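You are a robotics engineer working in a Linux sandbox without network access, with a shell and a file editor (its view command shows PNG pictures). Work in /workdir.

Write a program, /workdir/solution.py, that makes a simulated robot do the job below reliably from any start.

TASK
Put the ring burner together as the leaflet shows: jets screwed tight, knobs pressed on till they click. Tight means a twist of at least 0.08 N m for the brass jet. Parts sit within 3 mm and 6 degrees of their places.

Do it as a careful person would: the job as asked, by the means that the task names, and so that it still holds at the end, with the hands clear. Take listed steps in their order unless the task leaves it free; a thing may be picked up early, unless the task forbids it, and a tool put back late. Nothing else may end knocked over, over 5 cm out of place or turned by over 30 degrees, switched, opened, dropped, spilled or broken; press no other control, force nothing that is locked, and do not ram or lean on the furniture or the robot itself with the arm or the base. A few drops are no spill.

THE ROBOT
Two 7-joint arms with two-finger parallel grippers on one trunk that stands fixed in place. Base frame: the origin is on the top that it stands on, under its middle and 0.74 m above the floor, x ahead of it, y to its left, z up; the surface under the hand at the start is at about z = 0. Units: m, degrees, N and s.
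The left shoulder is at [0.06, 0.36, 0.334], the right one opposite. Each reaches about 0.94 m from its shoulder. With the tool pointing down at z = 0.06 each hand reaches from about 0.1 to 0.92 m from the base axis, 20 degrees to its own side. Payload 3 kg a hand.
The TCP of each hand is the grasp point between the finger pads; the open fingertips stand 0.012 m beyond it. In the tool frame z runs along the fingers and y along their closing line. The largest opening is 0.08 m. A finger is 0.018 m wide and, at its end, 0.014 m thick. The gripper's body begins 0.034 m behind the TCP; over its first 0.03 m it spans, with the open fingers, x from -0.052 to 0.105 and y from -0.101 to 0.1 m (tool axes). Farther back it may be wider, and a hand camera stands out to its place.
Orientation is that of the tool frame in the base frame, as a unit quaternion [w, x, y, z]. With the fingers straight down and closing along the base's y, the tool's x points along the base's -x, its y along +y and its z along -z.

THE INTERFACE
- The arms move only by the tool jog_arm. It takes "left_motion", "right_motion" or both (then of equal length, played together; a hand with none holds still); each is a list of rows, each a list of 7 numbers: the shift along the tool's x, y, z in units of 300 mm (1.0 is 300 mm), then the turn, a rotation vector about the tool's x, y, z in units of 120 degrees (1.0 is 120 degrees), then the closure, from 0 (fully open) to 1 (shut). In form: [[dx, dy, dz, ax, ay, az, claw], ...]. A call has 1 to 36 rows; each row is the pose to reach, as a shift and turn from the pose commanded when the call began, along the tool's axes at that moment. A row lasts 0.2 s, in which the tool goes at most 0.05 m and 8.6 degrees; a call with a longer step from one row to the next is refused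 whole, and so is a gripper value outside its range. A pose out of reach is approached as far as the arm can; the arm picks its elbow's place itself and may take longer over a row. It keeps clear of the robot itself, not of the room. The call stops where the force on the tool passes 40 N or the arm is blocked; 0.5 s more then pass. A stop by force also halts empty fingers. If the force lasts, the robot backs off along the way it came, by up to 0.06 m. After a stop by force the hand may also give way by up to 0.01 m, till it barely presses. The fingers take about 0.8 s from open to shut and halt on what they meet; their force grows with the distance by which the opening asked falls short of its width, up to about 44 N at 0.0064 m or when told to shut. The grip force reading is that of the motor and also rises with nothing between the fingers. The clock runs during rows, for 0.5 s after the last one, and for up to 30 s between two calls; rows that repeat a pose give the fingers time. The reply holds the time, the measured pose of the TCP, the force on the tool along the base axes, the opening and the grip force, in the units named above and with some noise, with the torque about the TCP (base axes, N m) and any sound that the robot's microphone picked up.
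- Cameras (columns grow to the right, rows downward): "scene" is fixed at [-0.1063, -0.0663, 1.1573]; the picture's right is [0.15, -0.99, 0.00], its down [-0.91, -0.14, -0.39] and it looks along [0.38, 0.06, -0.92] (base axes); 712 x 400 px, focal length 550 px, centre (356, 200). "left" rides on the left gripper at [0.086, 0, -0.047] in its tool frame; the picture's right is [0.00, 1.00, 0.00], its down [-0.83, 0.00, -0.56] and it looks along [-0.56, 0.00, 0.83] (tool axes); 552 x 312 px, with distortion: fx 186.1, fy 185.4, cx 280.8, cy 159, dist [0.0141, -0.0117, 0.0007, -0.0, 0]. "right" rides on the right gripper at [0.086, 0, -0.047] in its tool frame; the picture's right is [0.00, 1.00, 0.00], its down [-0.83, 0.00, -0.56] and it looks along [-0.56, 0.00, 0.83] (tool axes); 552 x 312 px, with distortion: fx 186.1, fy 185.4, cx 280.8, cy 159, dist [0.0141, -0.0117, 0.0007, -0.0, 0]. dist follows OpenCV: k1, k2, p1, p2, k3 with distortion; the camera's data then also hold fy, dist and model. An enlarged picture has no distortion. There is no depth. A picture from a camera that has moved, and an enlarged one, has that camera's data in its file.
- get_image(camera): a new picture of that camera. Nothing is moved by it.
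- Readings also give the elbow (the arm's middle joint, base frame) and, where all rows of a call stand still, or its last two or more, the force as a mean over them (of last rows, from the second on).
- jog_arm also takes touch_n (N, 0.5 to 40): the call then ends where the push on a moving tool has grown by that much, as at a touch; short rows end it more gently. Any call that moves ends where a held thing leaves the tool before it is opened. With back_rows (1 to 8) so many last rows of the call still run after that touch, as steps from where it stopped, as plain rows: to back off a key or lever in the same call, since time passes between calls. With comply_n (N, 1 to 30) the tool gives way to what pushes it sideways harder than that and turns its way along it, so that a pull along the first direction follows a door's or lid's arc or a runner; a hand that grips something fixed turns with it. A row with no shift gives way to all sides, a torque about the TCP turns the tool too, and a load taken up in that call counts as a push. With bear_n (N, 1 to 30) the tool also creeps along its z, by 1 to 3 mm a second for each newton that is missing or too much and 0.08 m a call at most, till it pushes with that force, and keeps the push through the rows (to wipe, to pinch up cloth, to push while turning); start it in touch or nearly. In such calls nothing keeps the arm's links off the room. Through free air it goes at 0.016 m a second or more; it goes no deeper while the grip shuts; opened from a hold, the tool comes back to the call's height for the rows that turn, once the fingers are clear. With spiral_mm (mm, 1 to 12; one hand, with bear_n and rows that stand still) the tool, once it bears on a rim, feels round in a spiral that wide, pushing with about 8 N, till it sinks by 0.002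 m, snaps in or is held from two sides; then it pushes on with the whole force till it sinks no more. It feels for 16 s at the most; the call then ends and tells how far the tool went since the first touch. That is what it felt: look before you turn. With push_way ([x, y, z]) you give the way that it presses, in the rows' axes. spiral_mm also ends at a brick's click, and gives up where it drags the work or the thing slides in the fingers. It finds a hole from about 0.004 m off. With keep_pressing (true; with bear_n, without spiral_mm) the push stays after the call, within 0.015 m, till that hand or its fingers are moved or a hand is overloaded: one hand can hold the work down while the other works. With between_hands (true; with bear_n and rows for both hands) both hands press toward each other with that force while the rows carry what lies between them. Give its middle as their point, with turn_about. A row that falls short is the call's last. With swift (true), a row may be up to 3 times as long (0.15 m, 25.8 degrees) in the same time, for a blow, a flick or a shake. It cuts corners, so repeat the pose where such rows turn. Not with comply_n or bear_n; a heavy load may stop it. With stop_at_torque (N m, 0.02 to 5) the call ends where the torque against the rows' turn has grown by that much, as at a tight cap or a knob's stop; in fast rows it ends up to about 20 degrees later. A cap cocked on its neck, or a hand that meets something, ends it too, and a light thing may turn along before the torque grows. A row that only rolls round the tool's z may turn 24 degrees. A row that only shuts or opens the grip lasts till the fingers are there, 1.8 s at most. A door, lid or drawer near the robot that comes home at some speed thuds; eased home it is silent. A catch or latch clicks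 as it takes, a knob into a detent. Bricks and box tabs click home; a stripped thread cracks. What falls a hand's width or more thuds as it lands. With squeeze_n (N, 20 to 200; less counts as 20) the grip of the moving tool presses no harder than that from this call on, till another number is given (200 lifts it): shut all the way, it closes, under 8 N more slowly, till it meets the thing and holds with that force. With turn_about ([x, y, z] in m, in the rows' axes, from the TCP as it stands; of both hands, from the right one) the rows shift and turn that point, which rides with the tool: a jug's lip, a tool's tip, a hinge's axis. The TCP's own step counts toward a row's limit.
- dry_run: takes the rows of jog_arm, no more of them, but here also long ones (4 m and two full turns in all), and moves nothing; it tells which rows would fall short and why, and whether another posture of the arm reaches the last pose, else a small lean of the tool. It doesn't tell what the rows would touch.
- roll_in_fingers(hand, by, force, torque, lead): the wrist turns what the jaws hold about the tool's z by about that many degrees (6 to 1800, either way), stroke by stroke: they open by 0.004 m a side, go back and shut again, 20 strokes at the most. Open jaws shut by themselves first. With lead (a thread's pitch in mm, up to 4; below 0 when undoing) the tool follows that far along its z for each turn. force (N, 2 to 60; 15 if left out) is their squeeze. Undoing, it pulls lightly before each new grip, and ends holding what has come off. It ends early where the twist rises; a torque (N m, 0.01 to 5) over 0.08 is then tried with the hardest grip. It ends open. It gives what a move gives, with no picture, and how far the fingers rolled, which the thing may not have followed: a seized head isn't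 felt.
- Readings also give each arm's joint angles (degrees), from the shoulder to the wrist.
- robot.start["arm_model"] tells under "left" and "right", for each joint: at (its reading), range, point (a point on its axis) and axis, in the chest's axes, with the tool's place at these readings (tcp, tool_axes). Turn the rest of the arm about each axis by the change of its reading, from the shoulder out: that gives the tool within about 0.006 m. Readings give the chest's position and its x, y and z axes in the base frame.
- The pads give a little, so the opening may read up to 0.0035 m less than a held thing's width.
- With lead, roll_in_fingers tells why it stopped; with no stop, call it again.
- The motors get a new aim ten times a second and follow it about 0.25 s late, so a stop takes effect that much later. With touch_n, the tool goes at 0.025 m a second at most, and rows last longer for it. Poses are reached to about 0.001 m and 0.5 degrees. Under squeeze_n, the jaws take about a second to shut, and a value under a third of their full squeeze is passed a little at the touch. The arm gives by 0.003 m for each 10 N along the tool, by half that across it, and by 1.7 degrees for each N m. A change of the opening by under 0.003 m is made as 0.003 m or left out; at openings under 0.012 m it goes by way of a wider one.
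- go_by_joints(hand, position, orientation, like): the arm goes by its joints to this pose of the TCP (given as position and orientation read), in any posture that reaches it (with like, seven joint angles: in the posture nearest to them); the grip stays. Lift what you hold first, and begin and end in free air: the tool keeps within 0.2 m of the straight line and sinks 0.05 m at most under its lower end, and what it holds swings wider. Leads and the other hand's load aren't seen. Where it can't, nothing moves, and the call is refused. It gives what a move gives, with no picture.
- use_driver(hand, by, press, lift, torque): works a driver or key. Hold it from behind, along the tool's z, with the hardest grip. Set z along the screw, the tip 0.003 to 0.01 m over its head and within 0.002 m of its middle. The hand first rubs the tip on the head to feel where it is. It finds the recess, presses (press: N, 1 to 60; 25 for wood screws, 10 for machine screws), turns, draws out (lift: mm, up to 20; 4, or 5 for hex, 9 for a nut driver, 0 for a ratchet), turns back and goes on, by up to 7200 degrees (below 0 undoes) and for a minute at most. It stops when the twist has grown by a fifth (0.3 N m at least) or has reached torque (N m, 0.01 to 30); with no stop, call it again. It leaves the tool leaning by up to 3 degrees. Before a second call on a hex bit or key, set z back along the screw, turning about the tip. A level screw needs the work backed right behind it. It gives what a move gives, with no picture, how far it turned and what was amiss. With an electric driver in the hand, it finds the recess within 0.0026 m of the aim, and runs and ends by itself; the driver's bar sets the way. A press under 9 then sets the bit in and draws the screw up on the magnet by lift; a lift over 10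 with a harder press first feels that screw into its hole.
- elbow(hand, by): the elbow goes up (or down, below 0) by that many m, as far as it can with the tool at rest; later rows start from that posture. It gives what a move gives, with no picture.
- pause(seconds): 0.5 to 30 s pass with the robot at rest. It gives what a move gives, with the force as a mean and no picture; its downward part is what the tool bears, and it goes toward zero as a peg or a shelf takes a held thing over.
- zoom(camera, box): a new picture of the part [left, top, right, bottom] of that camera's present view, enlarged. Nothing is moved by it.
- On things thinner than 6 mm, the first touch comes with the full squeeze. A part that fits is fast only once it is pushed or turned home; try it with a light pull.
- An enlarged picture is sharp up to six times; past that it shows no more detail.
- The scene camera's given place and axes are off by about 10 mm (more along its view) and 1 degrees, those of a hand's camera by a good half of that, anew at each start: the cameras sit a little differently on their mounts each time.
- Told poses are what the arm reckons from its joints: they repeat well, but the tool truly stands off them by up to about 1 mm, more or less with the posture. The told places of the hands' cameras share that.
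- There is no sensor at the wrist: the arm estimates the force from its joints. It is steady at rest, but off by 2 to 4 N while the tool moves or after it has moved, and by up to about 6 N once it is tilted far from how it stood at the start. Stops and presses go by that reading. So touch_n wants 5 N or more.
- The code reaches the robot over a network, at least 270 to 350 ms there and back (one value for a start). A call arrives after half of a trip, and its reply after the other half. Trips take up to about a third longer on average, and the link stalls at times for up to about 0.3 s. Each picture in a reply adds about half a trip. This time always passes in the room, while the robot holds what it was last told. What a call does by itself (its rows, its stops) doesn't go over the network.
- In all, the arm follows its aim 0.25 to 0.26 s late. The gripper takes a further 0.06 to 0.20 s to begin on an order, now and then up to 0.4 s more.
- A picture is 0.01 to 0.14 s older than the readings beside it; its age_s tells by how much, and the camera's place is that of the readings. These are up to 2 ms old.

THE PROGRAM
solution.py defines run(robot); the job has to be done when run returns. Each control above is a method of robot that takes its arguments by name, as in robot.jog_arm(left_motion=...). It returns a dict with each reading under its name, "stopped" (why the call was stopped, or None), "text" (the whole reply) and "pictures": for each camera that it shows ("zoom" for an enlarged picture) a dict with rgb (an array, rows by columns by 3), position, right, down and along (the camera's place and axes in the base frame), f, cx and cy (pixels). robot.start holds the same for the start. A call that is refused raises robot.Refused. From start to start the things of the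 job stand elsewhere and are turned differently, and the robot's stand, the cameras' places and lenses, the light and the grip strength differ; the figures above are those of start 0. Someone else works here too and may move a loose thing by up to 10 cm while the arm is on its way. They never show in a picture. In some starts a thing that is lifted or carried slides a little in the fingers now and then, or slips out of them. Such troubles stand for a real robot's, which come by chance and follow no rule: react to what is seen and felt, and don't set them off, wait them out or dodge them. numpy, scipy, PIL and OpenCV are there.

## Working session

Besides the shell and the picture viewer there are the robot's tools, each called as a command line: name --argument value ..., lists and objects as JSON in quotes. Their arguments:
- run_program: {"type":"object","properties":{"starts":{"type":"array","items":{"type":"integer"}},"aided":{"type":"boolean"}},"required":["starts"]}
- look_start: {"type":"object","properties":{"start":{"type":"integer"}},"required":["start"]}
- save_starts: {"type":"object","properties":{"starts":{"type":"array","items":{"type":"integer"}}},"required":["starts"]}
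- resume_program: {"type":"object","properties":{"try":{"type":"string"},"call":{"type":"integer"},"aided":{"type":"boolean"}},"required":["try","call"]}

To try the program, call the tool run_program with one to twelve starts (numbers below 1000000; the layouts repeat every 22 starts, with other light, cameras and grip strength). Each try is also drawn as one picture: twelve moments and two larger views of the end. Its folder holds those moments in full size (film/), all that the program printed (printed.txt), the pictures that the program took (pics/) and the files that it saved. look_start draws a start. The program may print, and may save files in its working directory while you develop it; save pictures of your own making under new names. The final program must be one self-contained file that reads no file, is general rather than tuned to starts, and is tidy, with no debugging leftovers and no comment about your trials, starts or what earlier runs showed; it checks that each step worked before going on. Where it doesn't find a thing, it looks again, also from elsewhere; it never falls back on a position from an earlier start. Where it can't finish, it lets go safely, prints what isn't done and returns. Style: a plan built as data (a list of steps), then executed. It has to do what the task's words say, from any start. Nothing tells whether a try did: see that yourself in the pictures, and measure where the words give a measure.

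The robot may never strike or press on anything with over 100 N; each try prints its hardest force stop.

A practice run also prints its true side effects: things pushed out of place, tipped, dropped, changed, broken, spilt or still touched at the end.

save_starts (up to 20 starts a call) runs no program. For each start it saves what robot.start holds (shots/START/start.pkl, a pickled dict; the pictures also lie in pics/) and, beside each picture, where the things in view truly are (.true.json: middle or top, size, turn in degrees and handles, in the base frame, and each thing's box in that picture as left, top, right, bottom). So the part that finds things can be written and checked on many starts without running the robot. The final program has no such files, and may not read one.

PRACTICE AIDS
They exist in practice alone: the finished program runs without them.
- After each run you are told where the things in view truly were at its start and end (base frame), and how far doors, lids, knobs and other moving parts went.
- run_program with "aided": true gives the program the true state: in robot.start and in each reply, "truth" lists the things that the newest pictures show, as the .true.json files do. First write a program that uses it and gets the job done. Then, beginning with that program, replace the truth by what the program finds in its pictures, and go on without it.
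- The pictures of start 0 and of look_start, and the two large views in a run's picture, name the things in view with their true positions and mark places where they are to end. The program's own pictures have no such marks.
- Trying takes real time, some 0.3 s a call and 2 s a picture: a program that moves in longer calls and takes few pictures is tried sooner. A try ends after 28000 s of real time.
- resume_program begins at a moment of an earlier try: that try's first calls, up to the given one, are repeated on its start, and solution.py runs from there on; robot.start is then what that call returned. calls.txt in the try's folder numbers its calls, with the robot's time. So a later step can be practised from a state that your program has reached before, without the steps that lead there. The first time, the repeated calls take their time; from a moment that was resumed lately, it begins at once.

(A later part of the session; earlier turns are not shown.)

```bash
cd /workdir; cat src/g_search.py src/h_moves.py
```

```text
# ---------------------------------------------------------------- finding things

CELL = 20 * MM
# A way of resting: the orientation, how many degrees the tilt may be off it, and how much to believe in it.
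Attitude = namedtuple("Attitude", "R play belief")
Guess = namedtuple("Guess", "score T attitude")
LEVEL, OVERTURNED = Attitude(np.eye(3), 0.3, 1.0), Attitude(turn(Y, 180), 3, 0.75)


def attitudes(R, step, play, belief):
    return [Attitude(turn(Z, yaw) @ R, play, belief) for yaw in range(0, 360, step)]


SMALL_ATTITUDES = (LEVEL, OVERTURNED, *attitudes(turn(Y, 20), 45, 8, 0.87), *attitudes(turn(Y, 90), 15, 4, 1.0))
RING_ATTITUDES = (LEVEL, OVERTURNED, *attitudes(turn(Y, 6), 90, 4, 0.9))
FLAT_ATTITUDES = [a for roll in (0, 90, -90) for a in attitudes(turn(X, roll), 12, 2 if roll else 0.4, 0.8 if roll else 1)]


def find_frame(views):
    """Roughly where the frame stands, from the pattern of its brass studs and stems."""
    marks = []
    for view in views:
        _, _, stats, middles = cv2.connectedComponentsWithStats(view.colours["brass"].astype(np.uint8))
        for area, point in zip(stats[1:, cv2.CC_STAT_AREA], view.cast(middles[1:], 40 * MM)):
            if 150 < area / (MM * view.scale(point)) ** 2 < 900:
                marks.append(point * (1, 1, 0))
    pattern, guesses = np.c_[STUDS + STEMS, np.zeros(5)] * MM, []
    for a, b in itertools.permutations(marks, 2):
        if abs(np.linalg.norm(b - a) - np.linalg.norm(pattern[2] - pattern[1])) < 12 * MM:
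            T = pose((a + b) / 2, np.c_[np.cross(unit(b - a), Z), unit(b - a), Z])
            guesses.append((cKDTree(marks).query(apply(T, pattern))[0].max(), shifted(T, BOARD_TOP * Z)))
    miss, T = min(guesses, key=lambda guess: guess[0], default=(np.inf, None))
    return T if miss < 14 * MM else None


def floors(places, bodies):
    """The points above these places of the table on which something could rest."""
    columns = np.insert(places, 2, 0, axis=1)[:, None] + np.arange(-1, 150, 2)[:, None] * MM * Z
    solid = (clearance(columns[..., None, :], bodies) < 0) | (columns[..., 2] < 0)
    top = solid[:, :-8] & ~np.any([solid[:, k:k - 8 or None] for k in range(1, 9)], axis=0)
    return columns[:, :-8][top] + MM * Z


def resting(shape, R, point):
    """The pose with that orientation in which the shape rests above the point."""
    return pose(point - (*R[:2] @ shape.middle, (shape.creases[0] @ R[2]).min()), R)


def guesses(kind, views, spots):
    """Scored first guesses at the poses of things of that kind that rest near the spots."""
    shape, hints = kind.shape, [view.hints(kind.colour) for view in views]
    probes = shape.skin()[::len(shape.skin()) // 40]
    for attitude in kind.attitudes:
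        rest = resting(shape, attitude.R, np.zeros(3))
        shown, hinted = np.zeros((2, len(spots), len(views)), bool)
        for index, (view, away) in enumerate(zip(views, hints)):
            near = view.holds(spots, -shape.radius * view.scale(view.cast(view.centre, 0)))
            points = spots[near, None] + apply(rest, probes)
            inside = view.holds(points)
            columns, rows = np.moveaxis(np.clip(view.project(points), 0, view.size - 1).astype(int), -1, 0)
            close = away[rows, columns] < 0.7 * CELL * view.focus / np.linalg.norm(points - view.eye, axis=-1)
            shown[near, index] = inside.mean(1) > 0.4
            hinted[near, index] = shown[near, index] & ((close & inside).sum(1) > 0.8 * inside.sum(1))
        for index in np.flatnonzero(hinted.sum(1) > 0.3 * shown.sum(1)):
            T, score = slide(shape, shifted(rest, spots[index]), itertools.compress(views, hinted[index]), 0.55 * CELL)
            yield Guess(score * attitude.belief, T, attitude)


def showing(views, shape, T):
    return [view for view in views if view.holds(apply(T, shape.creases[0][::20])).mean() > 0.3]


def headroom(shape, T, bodies):
    """How far a pose floats above what could carry it; below zero where it sinks in."""
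    skin = apply(T, shape.skin())
    return min(clearance(skin, bodies), skin[:, 2].min())


def settle(kind, guess, views, bodies):
    """Fits a guess to the views, resting on something; gives the fitted guess and the share of its edges seen."""
    shape, play, views = kind.shape, guess.attitude.play, showing(views, kind.shape, guess.T)
    T = fit(shape, guess.T, views, certainty((8, 8, 0.5 + 0.3 * play), (play, play, 10)), bodies)[0]
    if play > 1:
        T = fit(shape, shifted(T, -headroom(shape, T, bodies) * Z), views, certainty((8, 8, 0.5), (play, play, 10)),
                bodies, reaches=(1.6, 0.9, 0.5))[0]
    share, count, cover = agreement(shape, T, views, bodies, kind.colour)
    share *= abs(headroom(shape, T, bodies)) < 4 * MM
    return Guess(share * np.sqrt(count) * guess.attitude.belief, T, guess.attitude), share * min(1.0, cover / 0.6)


def unlike(kind, A, B):
    degrees = angle(A[:3, 2], B[:3, 2]) if len(kind.turns) > 1 else apart(A, B)[1]
    return degrees > 17 or abs(A[2, 3] - B[2, 3]) > 6 * MM


def turned_right(kind, T, views, bodies):
    """Settles a round thing's turn about its axis: by its holes, or else with its y axis level."""
    shape, axis = kind.shape, T[:3, 2] * (-1 if kind.reversible and T[2, 2] < 0 else 1)
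    if shape.bores and views:
        views = showing(views, shape, T)
        T = max((T @ mm(R=turn(Z, degrees)) for degrees in range(0, 180, 2)), key=lambda U: slide(shape, U, views, 0)[1])
        return fit(shape, T, views, certainty((2, 2, 0.5), (0.5, 0.5, 3)), bodies)[0]
    if len(kind.turns) <= 2:
        return T
    heading = np.degrees(np.arctan2(axis[1], axis[0])) if np.hypot(*axis[:2]) > 0.02 else 0
    R = swing(turn(Z, heading) @ turn(Y, angle(axis, Z)) @ Z, axis) @ turn(Z, heading) @ turn(Y, angle(axis, Z))
    return pose(apply(T, shape.middle * Z) - R @ (shape.middle * Z), R)


def explain(views, kind, T):
    for view in views:
        if view.holds(apply(T, kind.shape.creases[0])).any():
            view.explain(kind.shape, T, {"grey": ["black"], "black": []}.get(kind.colour, [kind.colour]))


def search(kind, count, views, places, bodies, expected=None):
    """The poses of up to so many things of that kind near the places; the views no longer show them afterwards."""
    shape, bodies, found, misses = kind.shape, list(bodies), [], 0
    spots = np.vstack([floors(places + step, bodies) - (*step, 0) for step in CELL * square(1)[[1, 3, 4, 5, 7]]])
    ranked = sorted(guesses(kind, views, np.unique(spots.round(4), axis=0)), key=lambda guess: -guess.score)
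    while ranked and len(found) < count and misses < 6:
        middles = np.array([apply(guess.T, shape.middle) for guess in ranked])
        near = np.linalg.norm(middles - middles[0], axis=1) < min(shape.radius, 25 * MM)
        rivals = []
        for guess in itertools.compress(ranked, near):
            if (len(rivals) < 7 and guess.score > 0.6 * ranked[0].score
                    and all(unlike(kind, guess.T, rival.T) for rival in rivals)):
                rivals.append(guess)
        ranked = list(itertools.compress(ranked, ~near))
        if expected is not None and np.linalg.norm(apply(expected, shape.middle) - middles[0]) < 2 * CELL:
            nearest = min(kind.attitudes, key=lambda attitude: angle(attitude.R[:, 2], expected[:3, 2]))
            rivals.append(Guess(0, expected, nearest._replace(belief=1.1 * nearest.belief)))
        best, share = max((settle(kind, rival, views, bodies) for rival in rivals), key=lambda pair: pair[0].score)
        if share < (0.3 if kind.colour == "grey" else 0.18):
            misses += 1
            continue
        found.append(turned_right(kind, best.T, views, bodies))
        bodies.append((shape, found[-1]))
        explain(views, kind, found[-1])
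        ranked = [guess for guess in ranked if clearance(apply(guess.T, shape.skin()[::7]), bodies[-1:]) > 0]
    return found
# ---------------------------------------------------------------- choosing grips and ways

HOVER = 55 * MM
TABLE = np.stack(np.meshgrid(np.arange(0.04, 0.72, CELL), np.arange(-0.84, 0.76, CELL)), -1).reshape(-1, 2)
ANY_LEAN = [lean for lean in range(-175, 181, 5) if abs(lean) <= 70 or lean % 15 == 0]
UPRIGHT, LYING = 0, 90
# The tool comes to the hover pose in the posture q and goes on to the final pose with its fingers at the gap.
Move = namedtuple("Move", "cost arm q hover final gap width")


def grip_poses(grip):
    """Tool poses in a part's frame, and what each costs."""
    found = []
    for tip, lean, degrees, side, skew in itertools.product(*grip[1:]):
        height = tip + 6 * abs(np.cos(np.radians(lean))) + 9 * abs(np.sin(np.radians(lean)))
        T = mm(R=turn(Z, degrees)) @ mm(0, side, height, turn(Y, 180 + lean)) @ mm(z=-6, R=turn(Z, skew))
        found.append((T, abs(lean) / 15 + 1.5 * grip.tips.index(tip) + 3 * (skew % 90 > 0)))
    return map(np.array, zip(*found))


def raised_by(poses, heights):
    poses = poses.copy()
    poses[:, 2, 3] += heights
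    return poses


def hand_costs(poses, gap, bodies, own=(), least=0.7):
    """What it costs that the hand comes near things at these poses; infinite where it touches them or its own part."""
    fingers, costs = finger_points(gap), np.zeros(len(poses))
    tips = fingers[:, 2] > 7 * MM
    for points, needed, ample in (fingers[tips], least, 0.7), (PALM.skin(10 * MM), 3, 15), (fingers[~tips], least, 5):
        for chunk in np.array_split(np.flatnonzero(np.isfinite(costs)), len(poses) // 200 + 1):
            if len(chunk):
                placed = apply_all(poses[chunk], points)
                room = np.minimum(clearance(placed, bodies), placed[..., 2].min(1)) / MM
                free = np.minimum(room, clearance(placed, own) / MM) > needed
                costs[chunk] += np.where(free, 3 * np.maximum(1 - room / ample, 0), np.inf)
    return costs


def moves(room, arms, finals, backs, costs, gap, width):
    """The moves that reach the cheaper final poses from their hover poses (so far back), the best first."""
    chosen = np.argsort(costs)[:min(72, np.isfinite(costs).sum())]
    finals, costs, found = finals[chosen], costs[chosen], []
    hovers = finals.copy()
    hovers[:, :3, 3] += backs[chosen]
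    for arm in arms if len(chosen) else ():
        q, strain = room.postures(arm, finals)
        q, reached = arm.links.follow(q, hovers)
        good = np.isfinite(strain) & reached & (arm.links.play(q) > 4) & (room.arm_clearance(arm, q) > 8 * MM)
        for index in np.flatnonzero(good):
            way = np.abs(q[index] - arm.q).max()
            misses = [apart(move.final, finals[index]) for move in room.shunned if move.arm is arm]
            cost = costs[index] + strain[index] + min(2.0, 3 * way) + 0.15 * way
            cost += 6 * sum(distance < 25 * MM and degrees < 20 for distance, degrees in misses)
            found.append(Move(cost, arm, q[index], hovers[index], finals[index], gap, width))
    return sorted(found, key=lambda move: move.cost)


def picks(room, kind, T, grip, bodies, price=lambda held_at: 0.0):
    """Moves that bring the open fingers round a part at T; the price of a hold says how well it serves later."""
    poses, costs = grip_poses(grip)
    finals = T @ poses
    possible = (finals[:, 2, 2] < -0.5) & (np.abs(finals[:, 2, 1]) < (0.45 if abs(T[2, 2]) > 0.7 else 0.15))
    finals, costs = finals[possible], costs[possible] + 4 * np.abs(finals[possible, 2, 1])
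    lifts = np.array([0, 1.5, 3, 4.5][:2 if T[2, 2] > 0.99 else 4])
    finals = np.vstack([raised_by(finals, lift * MM) for lift in lifts])
    costs = (costs + lifts[:, None]).ravel() + [price(inverse(final) @ T) for final in finals]
    usable = np.isfinite(costs)
    for margin, extra in (5, 0), (2.5, 2):
        gap = (grip.width + 2 * margin) * MM
        total = costs[usable] + extra + hand_costs(finals[usable], gap, bodies, [(kind.shape, T)])
        yield from moves(room, room.arms, finals[usable], -HOVER * finals[usable, :3, 2], total, gap, grip.width * MM)


def seatings(room, arm, kind, held_at, width, seat, bodies):
    """Moves that put a held part on its seat."""
    if angle(held_at[:3, 2], -Z) > max(abs(lean) for grip in kind.grips for lean in grip.leans) + 5:
        return []
    finals = np.array([seat @ mm(R=turn(Z, degrees)) @ inverse(held_at) for degrees in kind.turns])
    gap, backs = width + kind.slack * MM, np.tile((kind.entry + 22) * MM * Z, (len(finals), 1))
    costs = hand_costs(raised_by(finals, kind.stop * MM), gap, bodies, least=-1.2)
    return moves(room, [arm], finals, backs, costs, gap, width)


def righting(kind, held_at, aim):
    """The tool's tilt that sets a held part down nearest to the aimed tilt, and how far it stays off it."""
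    hand = np.vstack([finger_corners(0), PALM.creases[0]])
    tilts = np.arange(-55, 56, 2.5)
    ups = np.c_[np.sin(np.radians(tilts)), np.zeros(len(tilts)), -np.cos(np.radians(tilts))]
    needed = np.where(hand[:, 2] > 0, 0.8 * MM, 6 * MM)
    free = (ups @ hand.T - needed).min(1) > (ups @ apply(held_at, kind.shape.creases[0][::5]).T).min(1)
    misses = np.where(free, np.abs(np.degrees(np.arccos(np.clip(ups @ held_at[:3, 2], -1, 1))) - aim), np.inf)
    best = np.argmin(misses + np.abs(tilts) / 10)
    return tilts[best], misses[best]


def free_spots(room, shape, near, bodies):
    """Level places on the board or the table with room around them, spread out, the nearest first."""
    spots = floors(TABLE[(TABLE[:, 0] > 0.16) & (TABLE[:, 0] < 0.52) & (np.abs(TABLE[:, 1]) < 0.66)], bodies)
    spots = spots[spots[:, 2] < BOARD_TOP + 2 * MM]
    ring = circle(shape.radius + 10 * MM, 0, 10 * MM)[0]
    under = clearance((spots[:, None] + ring - 2 * MM * Z)[..., None, :], [(BOARD, room.board)]) < 0
    level = under.all(1) | (spots[:, 2] < 2 * MM) & ~under.any(1)
    around = np.vstack([circle(radius * shape.radius, z * MM, 10 * MM)[0] for z in (15, 60) for radius in (0.1, 0.5, 1)])
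    others = [body for body in bodies if body[0] is not BOARD]
    chosen = []
    for spot in sorted(spots[level & (clearance(spots[:, None] + around, others) > 22 * MM)],
                       key=lambda spot: np.linalg.norm(spot - near)):
        if len(chosen) < 14 and all(np.linalg.norm(spot - other) > 35 * MM + 5 * MM * len(chosen) for other in chosen):
            chosen.append(spot)
    return chosen


def set_downs(room, arm, kind, held_at, width, tilt, spots, bodies):
    """Moves that put a held part down on one of the spots, with the tool at that tilt."""
    if not spots:
        return []
    finals = np.array([resting(kind.shape, pointing_down(yaw, tilt) @ held_at[:3, :3], spot) @ inverse(held_at)
                       for spot in spots for yaw in range(0, 360, 20)])
    gap = width + 10 * MM
    costs = hand_costs(finals, gap, bodies) + 0.1 * (np.arange(len(finals)) // 18)
    return moves(room, [arm], finals, np.tile(30 * MM * Z, (len(finals), 1)), costs, gap, width)


def come_to_rest(kind, T, aim):
    """The pose that a part takes when it is let go at T, close to the aimed tilt."""
    R = swing(T[:3, 2], Z if aim == UPRIGHT else T[:3, 2] * (1, 1, 0)) @ T[:3, :3]
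    ground = np.r_[apply(T, kind.shape.middle)[:2], apply(T, kind.shape.creases[0])[:, 2].min()]
    return turned_right(kind, resting(kind.shape, R, ground), [], [])


class Planner:
    """Chooses how a part gets to its seat: straight from where it lies, or by way of setting it down anew."""

    def __init__(self, room, kind, seat, bodies):
        self.room, self.kind, self.seat, self.bodies = room, kind, seat, bodies

    def workable(self, move, T, then):
        """Whether the hand gets down to take the part at T by the move, and with it on to the next move."""
        loaded = Passage(self.room, move.arm, self.bodies, move.width, self.kind, inverse(move.final) @ T)
        empty = Passage(self.room, move.arm, self.bodies, move.gap)
        return bool(empty.route(Room.parked(move.arm), move.q) and loaded.route(move.q, then.q))

    def seatings(self, arm, held_at, width):
        return seatings(self.room, arm, self.kind, held_at, width, self.seat, self.bodies)

    def direct(self, T):
        """The best move that takes the part at T in a hold in which it can be seated."""
        best, onward = None, {}
        for rank, grip in enumerate(self.kind.grips):
            if best and best.cost < 7 + 3 * rank:
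                break
            for move in itertools.islice(picks(self.room, self.kind, T, grip, self.bodies), 60):
                if best and move.cost + 2 * rank > best.cost - 1:
                    break
                held_at = inverse(move.final) @ T
                key = (move.arm, *held_at[:3, 2:].round(3).ravel(), *held_at[:3, 0].round(1) * (len(self.kind.turns) < 3))
                if key not in onward:
                    onward[key] = self.seatings(move.arm, held_at, move.width)
                for seating in onward[key][:1]:
                    cost = move.cost + 2 * rank + seating.cost / 2
                    if (best is None or cost < best.cost) and self.workable(move, T, seating):
                        best = move._replace(cost=cost)
        return best

    def righting_picks(self, T, aim):
        """Moves that take the part at T in a hold in which it can be set down at the aimed tilt."""

        def price(held_at):
            miss = righting(self.kind, held_at, aim)[1]
            return miss / 5 if miss < self.kind.steady - 4 else np.inf

        grips = [self.kind.grips[0]._replace(leans=ANY_LEAN if self.kind.sway == ANY_SWAY else (0,))]
        if aim == LYING:
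            length = 2 * self.kind.shape.middle[2] / MM
            grips += [grips[0]._replace(leans=(-90, 90), skews=(-15, 15)),
                      Grip(length, (length / 2 - 9,), (-90, 90), skews=(75, 90, 105))][:1 + (length < 70)]
        for grip in grips:
            yield from picks(self.room, self.kind, T, grip, self.bodies, price)

    def put_down(self, arm, held_at, width, aim, near, anyhow=False):
        """The best move that sets the part down at the aimed tilt, such that it can be taken on from there."""
        tilt, miss = righting(self.kind, held_at, aim)
        if miss >= self.kind.steady and not anyhow:
            return None
        spots = free_spots(self.room, self.kind.shape, near, self.bodies)
        passage = Passage(self.room, arm, self.bodies, width, self.kind, held_at)
        for move in set_downs(self.room, arm, self.kind, held_at, width, tilt, spots, self.bodies)[:36:4]:
            T = come_to_rest(self.kind, move.final @ held_at, aim)
            if passage.raised(move.q) is not None and (
                    anyhow or (self.direct(T) if aim == UPRIGHT else next(self.righting_picks(T, UPRIGHT), None))):
                return move
        return None

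    def indirect(self, T):
        """The best move that takes the part at T so that it can be set down in a handier way."""
        for aim in (UPRIGHT, LYING) if self.kind.sway == ANY_SWAY else (UPRIGHT,):
            options = list(itertools.islice(self.righting_picks(T, aim), 24))
            for move in options[::6] + [move for move in options if move.arm is not options[0].arm][:1]:
                then = self.put_down(move.arm, inverse(move.final) @ T, move.width, aim, T[:3, 3])
                if then and self.workable(move, T, then):
                    return move._replace(cost=move.cost + 10 + aim)
        return None
```

```bash
cd /workdir; cat src/i_job.py src/j_plan.py
```

```text
# ---------------------------------------------------------------- doing the job

ATTEMPTS = 8
# Camera points for each arm, round by round, from which the whole table is looked over.
SURVEYS = [([(0.31, y, 0.38) for y in (0.48, 0.24, 0.0)], [(0.31, y, 0.38) for y in (-0.64, -0.42, -0.2)]),
           ([(0.42, y, 0.36) for y in (0.56, 0.34, 0.12)], [(0.42, y, 0.36) for y in (-0.54, -0.32, -0.1)]),
           ([(0.24, y, 0.36) for y in (0.6, 0.1, -0.14)], [(0.24, y, 0.36) for y in (-0.6, -0.1, 0.14)])]
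# Camera points in the frame's axes (mm) from which each camera is calibrated, and what they must take in.
CALIBRATION_EYES = [(-170, 0, 190), (-60, -130, 190), (-60, 130, 190), (60, 0, 210), (-60, 0, 230)]
CALIBRATION_SIGHTS = [(0, -85, 30), (0, 85, 30), (-155, -45, 40), (-155, 45, 40), (15, 0, 30)]


class Job:
    def __init__(self, robot, plan):
        self.room, self.plan = Room(robot), {step.name: step for step in plan}
        self.done = {}
        self.surveys = itertools.cycle(SURVEYS)
        self.latest = None

    def seat(self, step):
        return self.room.frame @ step.seat

    def planner(self, kind, *left_out):
        """A planner for the next step that needs a part of that kind."""
        step = next(step for step in self.plan.values() if step.kind is kind and step.name not in self.done)
        return Planner(self.room, kind, self.seat(step), self.room.bodies(*left_out))

    # ------------------------------------------------------------ looking

    def sweep(self, arm, eyes):
        views = []
        for eye in eyes:
            try:
                self.room.station(arm, np.array(eye), [(x, eye[1] + y, 0) for x in (0.09, 0.6) for y in (-0.2, 0.2)])
            except Setback as setback:
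                print(f"A view is left out: {setback}.")
                continue
            views += [arm.look([(x + a, eye[1] + y + b, BOARD_TOP) for a in (-0.14, 0.14) for b in (-0.12, 0.12)], 0)
                      for x in (0.21, 0.47) for y in (-0.1, 0.1)]
        return views

    def calibrate_cameras(self):
        frames, sights = [], apply(self.room.frame, np.array(CALIBRATION_SIGHTS) * MM)
        for arm in self.room.arms[::-1]:
            views = []
            for eye in CALIBRATION_EYES:
                self.room.station(arm, apply(self.room.frame, np.array(eye) * MM), sights)
                views.append(arm.look(sights, 0))
            frames.append(calibrate(arm, views, self.room.frame))
        self.room.board = self.room.frame = blend(*frames, [0.5])[0]

    def explain_known(self, views, *left_out):
        room = self.room
        for view in views:
            for shape, T in room.fixtures[1:] + [(LEAFLET, room.board)] + view.hand:
                view.explain(shape, T, list(view.colours))
            view.explain(BOARD, room.board)
            view.explain(FRAME, room.frame, ["black"])
            view.explain(FITTINGS, room.frame, ["brass"])
        for thing in room.things:
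            if thing.T is not None and thing not in left_out:
                explain(views, thing.kind, thing.T)

    def take_stock(self):
        """Looks over the table until the frame and all parts that aren't fitted yet are found."""
        room, views = self.room, []
        missing = Counter(step.kind for step in self.plan.values() if step.name not in self.done)
        for survey in itertools.islice(self.surveys, len(SURVEYS)):
            fresh = [view for arm, eyes in zip(room.arms, survey) for view in self.sweep(arm, eyes)]
            if room.frame is None:
                room.board = room.frame = find_frame(fresh)
                if room.frame is None:
                    continue
                self.calibrate_cameras()
            if not views:
                room.things = list(self.done.values())
            self.explain_known(fresh)
            views += fresh
            for kind in filter(missing.get, KINDS.values()):
                for T in search(kind, missing[kind], views, TABLE, room.bodies()):
                    room.things.append(Thing(kind, T))
                    missing[kind] -= 1
                    if kind.shape is SUPPORT and T[2, 2] > 0.95 and not self.done:
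                        room.holders.append(resting(HOLDER, swing(T[:3, 2], Z) @ T[:3, :3], np.r_[T[:2, 3], BOARD_TOP]))
            if not any(missing.values()):
                return

    def find(self, arm, thing, border, reach):
        """Looks for a loose part within so many cells of where it was; tells whether it is there."""
        view = arm.look(apply(thing.T, thing.kind.shape.creases[0]), border * MM)
        self.explain_known([view], thing)
        places = apply(thing.T, thing.kind.shape.middle)[:2] + CELL * square(reach)
        for thing.T in search(thing.kind, 1, [view], places, self.room.bodies(thing), thing.T):
            return True
        return False

    def spot(self, arm, thing):
        """Finds a loose part afresh; tells whether it was seen from close by."""
        if self.find(arm, thing, 12, 1):
            return True
        if self.find(arm, thing, 90, 5):
            return False
        ground = thing.T[:3, 3] * (1, 1, 0)
        for aside in (-0.05, 0, 0), (0.03, 0.06, 0):
            self.room.station(arm, ground + aside + 0.3 * Z, ground + np.c_[0.13 * square(1), np.zeros(9)])
            if self.find(arm, thing, 120, 6):
                return False
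        thing.T = None
        raise Setback(f"the {thing.kind.name} is not where it was")

    def measure_held(self, arm):
        """Finds how the held part sits in the fingers; it counts as unmoved unless the picture says otherwise."""
        shape, expected, axes = arm.held.kind.shape, arm.T @ arm.held_at, arm.T[:3, :3]
        views = [arm.look(apply(expected, shape.creases[0]), 15 * MM)]
        T = fit(shape, expected, views, certainty((0.6, 0.6, 0.5), 1, axes), reaches=(2, 1.2, 0.7, 0.4))[0]
        options = [(max(1.15 * agreement(shape, T, views)[0], 0.15), T)]
        for slid, swung in itertools.product((0, 6), (0, -15, 15)):
            start = shifted(turned(expected, turn(axes[:, 1], swung), arm.T[:3, 3]), -slid * MM * Z)
            T = fit(shape, start, views, certainty((3, 0.6, 3), (2, 6, 1), axes), reaches=(5, 3, 2, 1.2, 0.7, 0.4))[0]
            options.append((agreement(shape, T, views)[0], T))
        arm.held_at = inverse(arm.T) @ max(options, key=lambda option: option[0])[1]

    def measure_seat(self, arm, step):
        """Finds the step's seat from close by."""
        room, seat = self.room, self.seat(step)
        views = [arm.look(apply(seat, step.kind.shape.creases[0]), border * MM) for border in (15, 90)]
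        load = [(arm.held.kind.shape, arm.T @ arm.held_at)] if arm.held else []
        frame = fit(FRAME, room.frame, views, certainty(1, 0.15), room.bodies(FRAME) + load)[0]
        shifts = []
        for name in step.mates:
            mate, due = self.done[name], frame @ self.plan[name].seat
            T = fit(mate.kind.shape, pose(due[:3, 3], mate.T[:3, :3]), views, certainty((1, 1, 0.3), 0.2),
                    room.bodies(mate) + load)[0]
            shifts.append(T[:3, 3] - due[:3, 3])
        return shifted(pose((frame @ step.seat)[:3, 3], seat[:3, :3]), np.mean(shifts, axis=0) if shifts else 0)

    # ------------------------------------------------------------ handling

    def loose(self, kind=None):
        return [thing for thing in self.room.things
                if kind in (None, thing.kind) and not thing.fitted and thing.T is not None]

    def taking(self, things):
        """The best move that takes one of the things on its way to a seat, and that thing."""
        for way in Planner.direct, Planner.indirect:
            options = [(way(self.planner(thing.kind, thing), thing.T), thing) for thing in things]
            if any(move for move, _ in options):
                return min(options, key=lambda option: option[0].cost if option[0] else np.inf)
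        return None, None

    def in_the_way(self, things):
        """A loose part that can be taken, and without which one of the things could."""
        for thing in things:
            others = sorted(self.loose(), key=lambda other: clearance(apply(thing.T, thing.kind.shape.skin()),
                                                                      [(other.kind.shape, other.T)]))
            for other in [other for other in others if other not in things][:3]:
                planner = self.planner(thing.kind, thing, other)
                if (planner.direct(thing.T) or planner.indirect(thing.T)) and self.taking([other])[0]:
                    return other
        return None

    def choose(self, step):
        """The part to take next for the step, and the move that takes it."""
        if any(thing.T is None for thing in self.room.things) or not self.loose(step.kind):
            self.take_stock()
        things = self.loose(step.kind)
        if not things:
            raise Setback(f"no {step.kind.name} was found")
        things = [thing for thing in things if self.off_seat(step, thing.T)[0] < 25] or things
        move, thing = self.taking(things)
        if move is None and (other := self.in_the_way(things)):
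            move, thing = self.taking([other])
        if move is None:
            things[0].T = None
            raise Setback(f"the fingers can't get at a {step.kind.name}")
        return move, thing

    def off_seat(self, step, T):
        """How many mm a part at T is beside its seat and over it."""
        way = (T[:3, 3] - self.seat(step)[:3, 3]) / MM
        return np.hypot(*way[:2]), way[2]

    def approach(self, move):
        self.latest = move
        self.room.travel(move.arm, move.q, None if move.arm.held else move.gap)

    @staticmethod
    def close_to(arm, move):
        distance, degrees = apart(arm.T, move.hover)
        return move.arm is arm and distance < 15 * MM and degrees < 12

    def pick(self, step):
        """Closes a hand on the handiest part for the step, and gives its arm."""
        move, thing = self.choose(step)
        for _ in range(6):
            arm = move.arm
            self.approach(move)
            sharp = self.spot(arm, thing)
            move = self.taking([thing])[0]
            if move is None:
                raise Setback(f"the fingers can't get at that {thing.kind.name}")
            if sharp and self.close_to(arm, move):
                self.grasp(move, thing)
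                return arm
        raise Setback(f"the {thing.kind.name} is not seen the same way twice")

    def grasp(self, move, thing):
        arm, self.latest = move.arm, move
        if abs(arm.gap - move.gap) > 2 * MM:
            arm.set_gap(move.gap)
        arm.glide(move.hover)
        arrived = arm.can_reach(move.final) and arm.creep(move.final)
        if arrived:
            arm.set_gap(0)
        if not arrived or not move.width - 5 * MM < arm.gap < move.width + 2.5 * MM:
            arm.set_gap(move.gap)
            arm.glide(move.hover, 10 * MM)
            raise Setback(f"the fingers did not get round the {thing.kind.name}")
        miss = apply(inverse(move.final), arm.T[:3, 3]) * (1, 0, 1)
        arm.held, arm.held_at, arm.held_width = thing, shifted(inverse(move.final) @ thing.T, -miss), move.width
        thing.T = None

    def lift(self, arm):
        arm.glide(shifted(arm.aim, 35 * MM * Z), 10 * MM)

    def let_go(self, arm, gap):
        """Opens the fingers and draws the hand back."""
        thing, arm.held = arm.held, None
        thing.T = arm.T @ arm.held_at
        arm.set_gap(gap)
        clear = shifted(arm.T, -22 * MM * arm.T[:3, 2])
        arm.glide(clear, 8 * MM)
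        arm.glide(shifted(clear, max(40, thing.kind.entry - thing.kind.stop + 10) * MM * Z), 15 * MM)

    def set_down(self, arm, anyhow=True):
        """Puts the held part on a free spot, upright if it can, and looks how it has come to rest."""
        thing, skin = arm.held, arm.held.kind.shape.skin()
        self.measure_held(arm)
        planner = self.planner(thing.kind)
        for aim, forced in [(UPRIGHT, False)] + anyhow * [(LYING, False), (UPRIGHT, True)]:
            if move := planner.put_down(arm, arm.held_at, arm.held_width, aim, arm.T[:3, 3], forced):
                break
        else:
            raise Setback(f"there is no place to set the {thing.kind.name} down")
        self.approach(move)
        floor = apply(move.final @ arm.held_at, skin)[:, 2].min()
        self.measure_held(arm)
        final = shifted(move.final, (floor - apply(move.final @ arm.held_at, skin)[:, 2].min()) * Z)
        if arm.creep(shifted(final, 3 * MM * Z)):
            arm.creep(shifted(final, -0.3 * MM * Z), MM)
        self.let_go(arm, move.gap)
        thing.T = come_to_rest(thing.kind, thing.T, aim)
        self.spot(arm, thing)

    def seating(self, arm):
        return next(iter(self.planner(arm.held.kind).seatings(arm, arm.held_at, arm.held_width)), None)

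    def bring(self, arm, step):
        """Carries the held part to just over its seat; gives the move that seats it, or None where none does."""
        move = self.seating(arm)
        for _ in range(4):
            if move is None:
                return None
            self.approach(move)
            self.measure_held(arm)
            correction = self.measure_seat(arm, step)[:3, 3] - self.seat(step)[:3, 3]
            move = self.seating(arm)
            if move and self.close_to(arm, move):
                self.latest = move = move._replace(final=shifted(move.final, correction))
                arm.glide(shifted(move.hover, correction))
                if not arm.can_reach(move.final):
                    raise Setback(f"the {arm.name} arm can't reach the seat of the {step.name}")
                above = shifted(move.final, (step.kind.entry + 3) * MM * Z)
                arm.glide(above, 8 * MM)
                arm.trim(above)
                return move
        raise Setback(f"the {step.kind.name} does not keep still in the fingers")

    # ------------------------------------------------------------ fastening

    @staticmethod
    def short_of(arm, move):
        return (arm.T[2, 3] - move.final[2, 3]) / MM

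    def lower(self, arm, step, move, depth):
        """Lowers the held part until it rests at most so many mm over its seat, feeling for the way in if need be."""
        for options in {}, {}, {"spiral_mm": 3}, {"spiral_mm": 5}:
            arm.bear(-Z, 10, 1 if options else 1.2 + max(self.short_of(arm, move), 0) / 12, **options)
            if self.short_of(arm, move) <= depth:
                return
        raise Setback(f"the {step.name} stays {self.short_of(arm, move):.0f} mm over its seat")

    def set_in(self, arm, step, move):
        self.lower(arm, step, move, step.kind.stop + 2)
        self.let_go(arm, move.gap)

    def slip_over(self, arm, step, move):
        end = shifted(move.final, step.kind.stop * MM * Z)
        arm.creep(shifted(move.final, (step.kind.entry - 12) * MM * Z), 2 * MM)
        if self.short_of(arm, move) > step.kind.entry - 10 or not arm.creep(end):
            self.lower(arm, step, move, step.kind.stop + 8)
        self.let_go(arm, move.gap)

    def screw(self, arm, step, move):
        self.lower(arm, step, move, 6.8)
        thing, tight = arm.held, False
        thing.T, arm.held = self.room.frame @ step.seat, None
        for _ in range(3):
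            if not tight:
                reply = arm.call("roll_in_fingers", hand=arm.name, by=1800, force=15, torque=0.12, lead=1.0)
                tight = "rose to the torque" in reply["text"]
        arm.held = thing
        self.let_go(arm, max(arm.gap, move.gap))
        if not tight:
            raise Setback(f"the {step.name} did not come tight")

    def press(self, arm, step, move):
        self.lower(arm, step, move, step.kind.entry - 2)
        clicked = any("click" in arm.bear(-Z, force, 2)["text"] for force in (20, 30))
        self.let_go(arm, move.gap)
        if not clicked:
            raise Setback(f"the {step.name} did not click")

    def check(self, arm, step, thing):
        """Looks whether the part sits on its seat; it counts as seated unless it clearly looks otherwise."""
        shape, seat = step.kind.shape, self.measure_seat(arm, step)
        views, bodies = [arm.look(apply(seat, shape.creases[0]), 15 * MM)], self.room.bodies(thing)
        seated = pose(seat[:3, 3], swing(thing.T[:3, 2], seat[:3, 2]) @ thing.T[:3, :3])
        T = fit(shape, seated, views, certainty((0.5, 0.5, 0.2), (0.5, 0.5, 2)), bodies)[0]
        options = [(1.3 * agreement(shape, T, views, bodies)[0], T)]
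        for height in np.arange(0, step.kind.entry + 4, 5):
            T = fit(shape, shifted(seated, height * MM * Z), views, certainty((0.7, 0.7, 3), 3), bodies)[0]
            options.append((agreement(shape, T, views, bodies)[0], T))
        share, thing.T = max(options, key=lambda option: option[0])
        if share < 0.2 or apart(thing.T, seated)[0] > 2.8 * MM or angle(thing.T[:3, 2], Z) > 5:
            raise Setback(f"the {step.name} does not sit right")
        thing.fitted, self.done[step.name] = True, thing

    # ------------------------------------------------------------ one step

    def holding(self):
        return next((arm for arm in self.room.arms if arm.held), None)

    def begun(self, arm, step):
        """The move that goes on with a part which was taken where it already sits in its mates, or None."""
        T = arm.T @ arm.held_at
        beside, over = self.off_seat(step, T)
        if arm.held.kind is step.kind and beside < 2.5 and over < step.kind.entry and angle(T[:3, 2], Z) < 5:
            return self.latest._replace(final=shifted(arm.T, -over * MM * Z))
        return None

    def fit_part(self, step):
        for _ in range(6):
            arm, move = self.holding(), None
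            if arm is None:
                arm = self.pick(step)
                if not (move := self.begun(arm, step)):
                    self.lift(arm)
            thing = arm.held
            if thing.kind is step.kind and (move := move or self.bring(arm, step)):
                step.fasten(self, arm, step, move)
                return self.check(arm, step, thing)
            self.set_down(arm)
        raise Setback(f"the {step.kind.name} can't be got into a grip that seats it")

    def carry_out(self, step):
        self.room.shunned.clear()
        for attempt in range(ATTEMPTS):
            try:
                if self.holding() and attempt % 3 == 2:
                    self.room.rise(self.holding())
                    self.set_down(self.holding(), anyhow=False)
                self.fit_part(step)
                return print(f"The {step.name} is in place.")
            except Setback as setback:
                print(f"The {step.name} needs another go: {setback}.")
                self.room.shunned += [self.latest] if self.latest else []
        raise Setback(f"the {step.name} could not be fitted")

    def withdraw(self):
        """Puts down whatever is still held and takes the hands up."""
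        for _ in range(3):
            try:
                for arm in self.room.arms:
                    if arm.held:
                        self.room.rise(arm)
                        self.set_down(arm)
                    self.room.rise(arm)
                return
            except Setback as setback:
                print(f"Withdrawing needs another go: {setback}.")
                self.room.shunned += [self.latest] if self.latest else []
# ---------------------------------------------------------------- the plan (lengths in mm, angles in degrees)

ALL_ROUND = tuple(range(0, 360, 15))
# A family of grips: the width between the pads, how far over the part's foot the fingertips may end, how far the tool
# may lean off the part's axis, the turns about that axis at which it may come, how far off the axis, and its own turns.
Grip = namedtuple("Grip", "width tips leans approaches sides skews", defaults=((0,), ALL_ROUND, (0,), (0,)))


def leaning(width, tips, approaches=ALL_ROUND):
    return tuple(Grip(width, tips, leans, approaches) for leans in ((0,), (-15, 15), (-30, 30)))


@dataclass(frozen=True, eq=False)
class Kind:
    name: str
    shape: Shape
    colour: str
    grips: tuple                        # the better ones first
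    entry: float                        # the height over its seat at which it begins to meet its mates
    turns: tuple = ALL_ROUND            # the turns about its axis at which it sits right
    stop: float = 0                     # the height over its seat below which the hand can't follow it
    slack: float = 7                    # how far the fingers open to let it go there
    steady: float = 26                  # set down within this tilt, it comes to rest the right way
    sway: float = ANY_SWAY              # how far it may tilt on the way
    reversible: bool = False
    attitudes: tuple = SMALL_ATTITUDES


RING = dict(grips=(Grip(45, (5,), sides=(-68, 68)),), slack=3.5, sway=8, attitudes=RING_ATTITUDES)
KINDS = {kind.name: kind for kind in [
    Kind("flame ring", FLAME_RING, "brass", entry=6, stop=2, **RING),
    Kind("flame cap", CAP, "brass", (Grip(56, (5.5,)),), entry=5, stop=1.5, slack=3),
    Kind("collar", COLLAR, "copper", leaning(43.6, (2,)), entry=60, stop=17, reversible=True),
    Kind("knob", KNOB, "red", leaning(33.5, (2,)), entry=12),
    Kind("jet", JET, "brass", (Grip(17, (2,)),), entry=8.5),
    Kind("burner ring", BURNER_RING, "grey", entry=7.5, turns=(0, 180), **RING),
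    Kind("tube", TUBE, "grey", leaning(36, (30, 18, 8)), entry=32),
    Kind("cup", CUP, "grey", leaning(56, (2,)), entry=7.5),
    Kind("pan support", SUPPORT, "black", (*leaning(10, (66,), (180,)), Grip(10, (66,), (0, -15, 15), (0,)),
                                           Grip(21, (36,), (-65, -55, -45, 45, 55, 65), (90, 270))),
         entry=27, turns=(0,), steady=0, attitudes=FLAT_ATTITUDES)]}

# A step fastens a part of a kind on its seat in the frame, where it rests on the parts of the steps named as mates.
Step = namedtuple("Step", "name kind seat mates fasten")


def build_plan():
    studs = dict(zip(("middle", "right", "left"), STUDS))
    rows = [(f"{side} jet", "jet", mm(*at, 28), (), Job.screw) for side, at in studs.items()]
    rows += [(f"{side} tube", "tube", mm(*at, 20), (), Job.set_in) for side, at in studs.items()]
    rows += [(f"{side} collar", "collar", mm(*at, 23), (f"{side} tube",), Job.slip_over) for side, at in studs.items()]
    rows += [("cup", "cup", mm(z=75.4), ("middle tube",), Job.set_in),
             ("burner ring", "burner ring", mm(z=75.4), ("right tube", "left tube"), Job.set_in),
             ("flame ring", "flame ring", mm(z=87.4), ("burner ring",), Job.set_in),
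             ("flame cap", "flame cap", mm(z=87.7), ("cup",), Job.set_in)]
    rows += [(f"pan support {number}", "pan support", at @ mm(z=35), (), Job.set_in)
             for number, at in enumerate(SOCKETS, 1)]
    rows += [(f"{side} knob", "knob", mm(*at, 36), (), Job.press) for side, at in zip(("right", "left"), STEMS)]
    return [Step(name, KINDS[kind], seat, mates, fasten) for name, kind, seat, mates, fasten in rows]


def run(robot):
    plan = build_plan()
    job = Job(robot, plan)
    try:
        for step in plan:
            job.carry_out(step)
    except Setback as setback:
        print(f"Stopped: {setback}.")
    job.withdraw()
    undone = [step.name for step in plan if step.name not in job.done]
    print(f"Not done: {', '.join(undone)}." if undone else "The burner is put together.")
```

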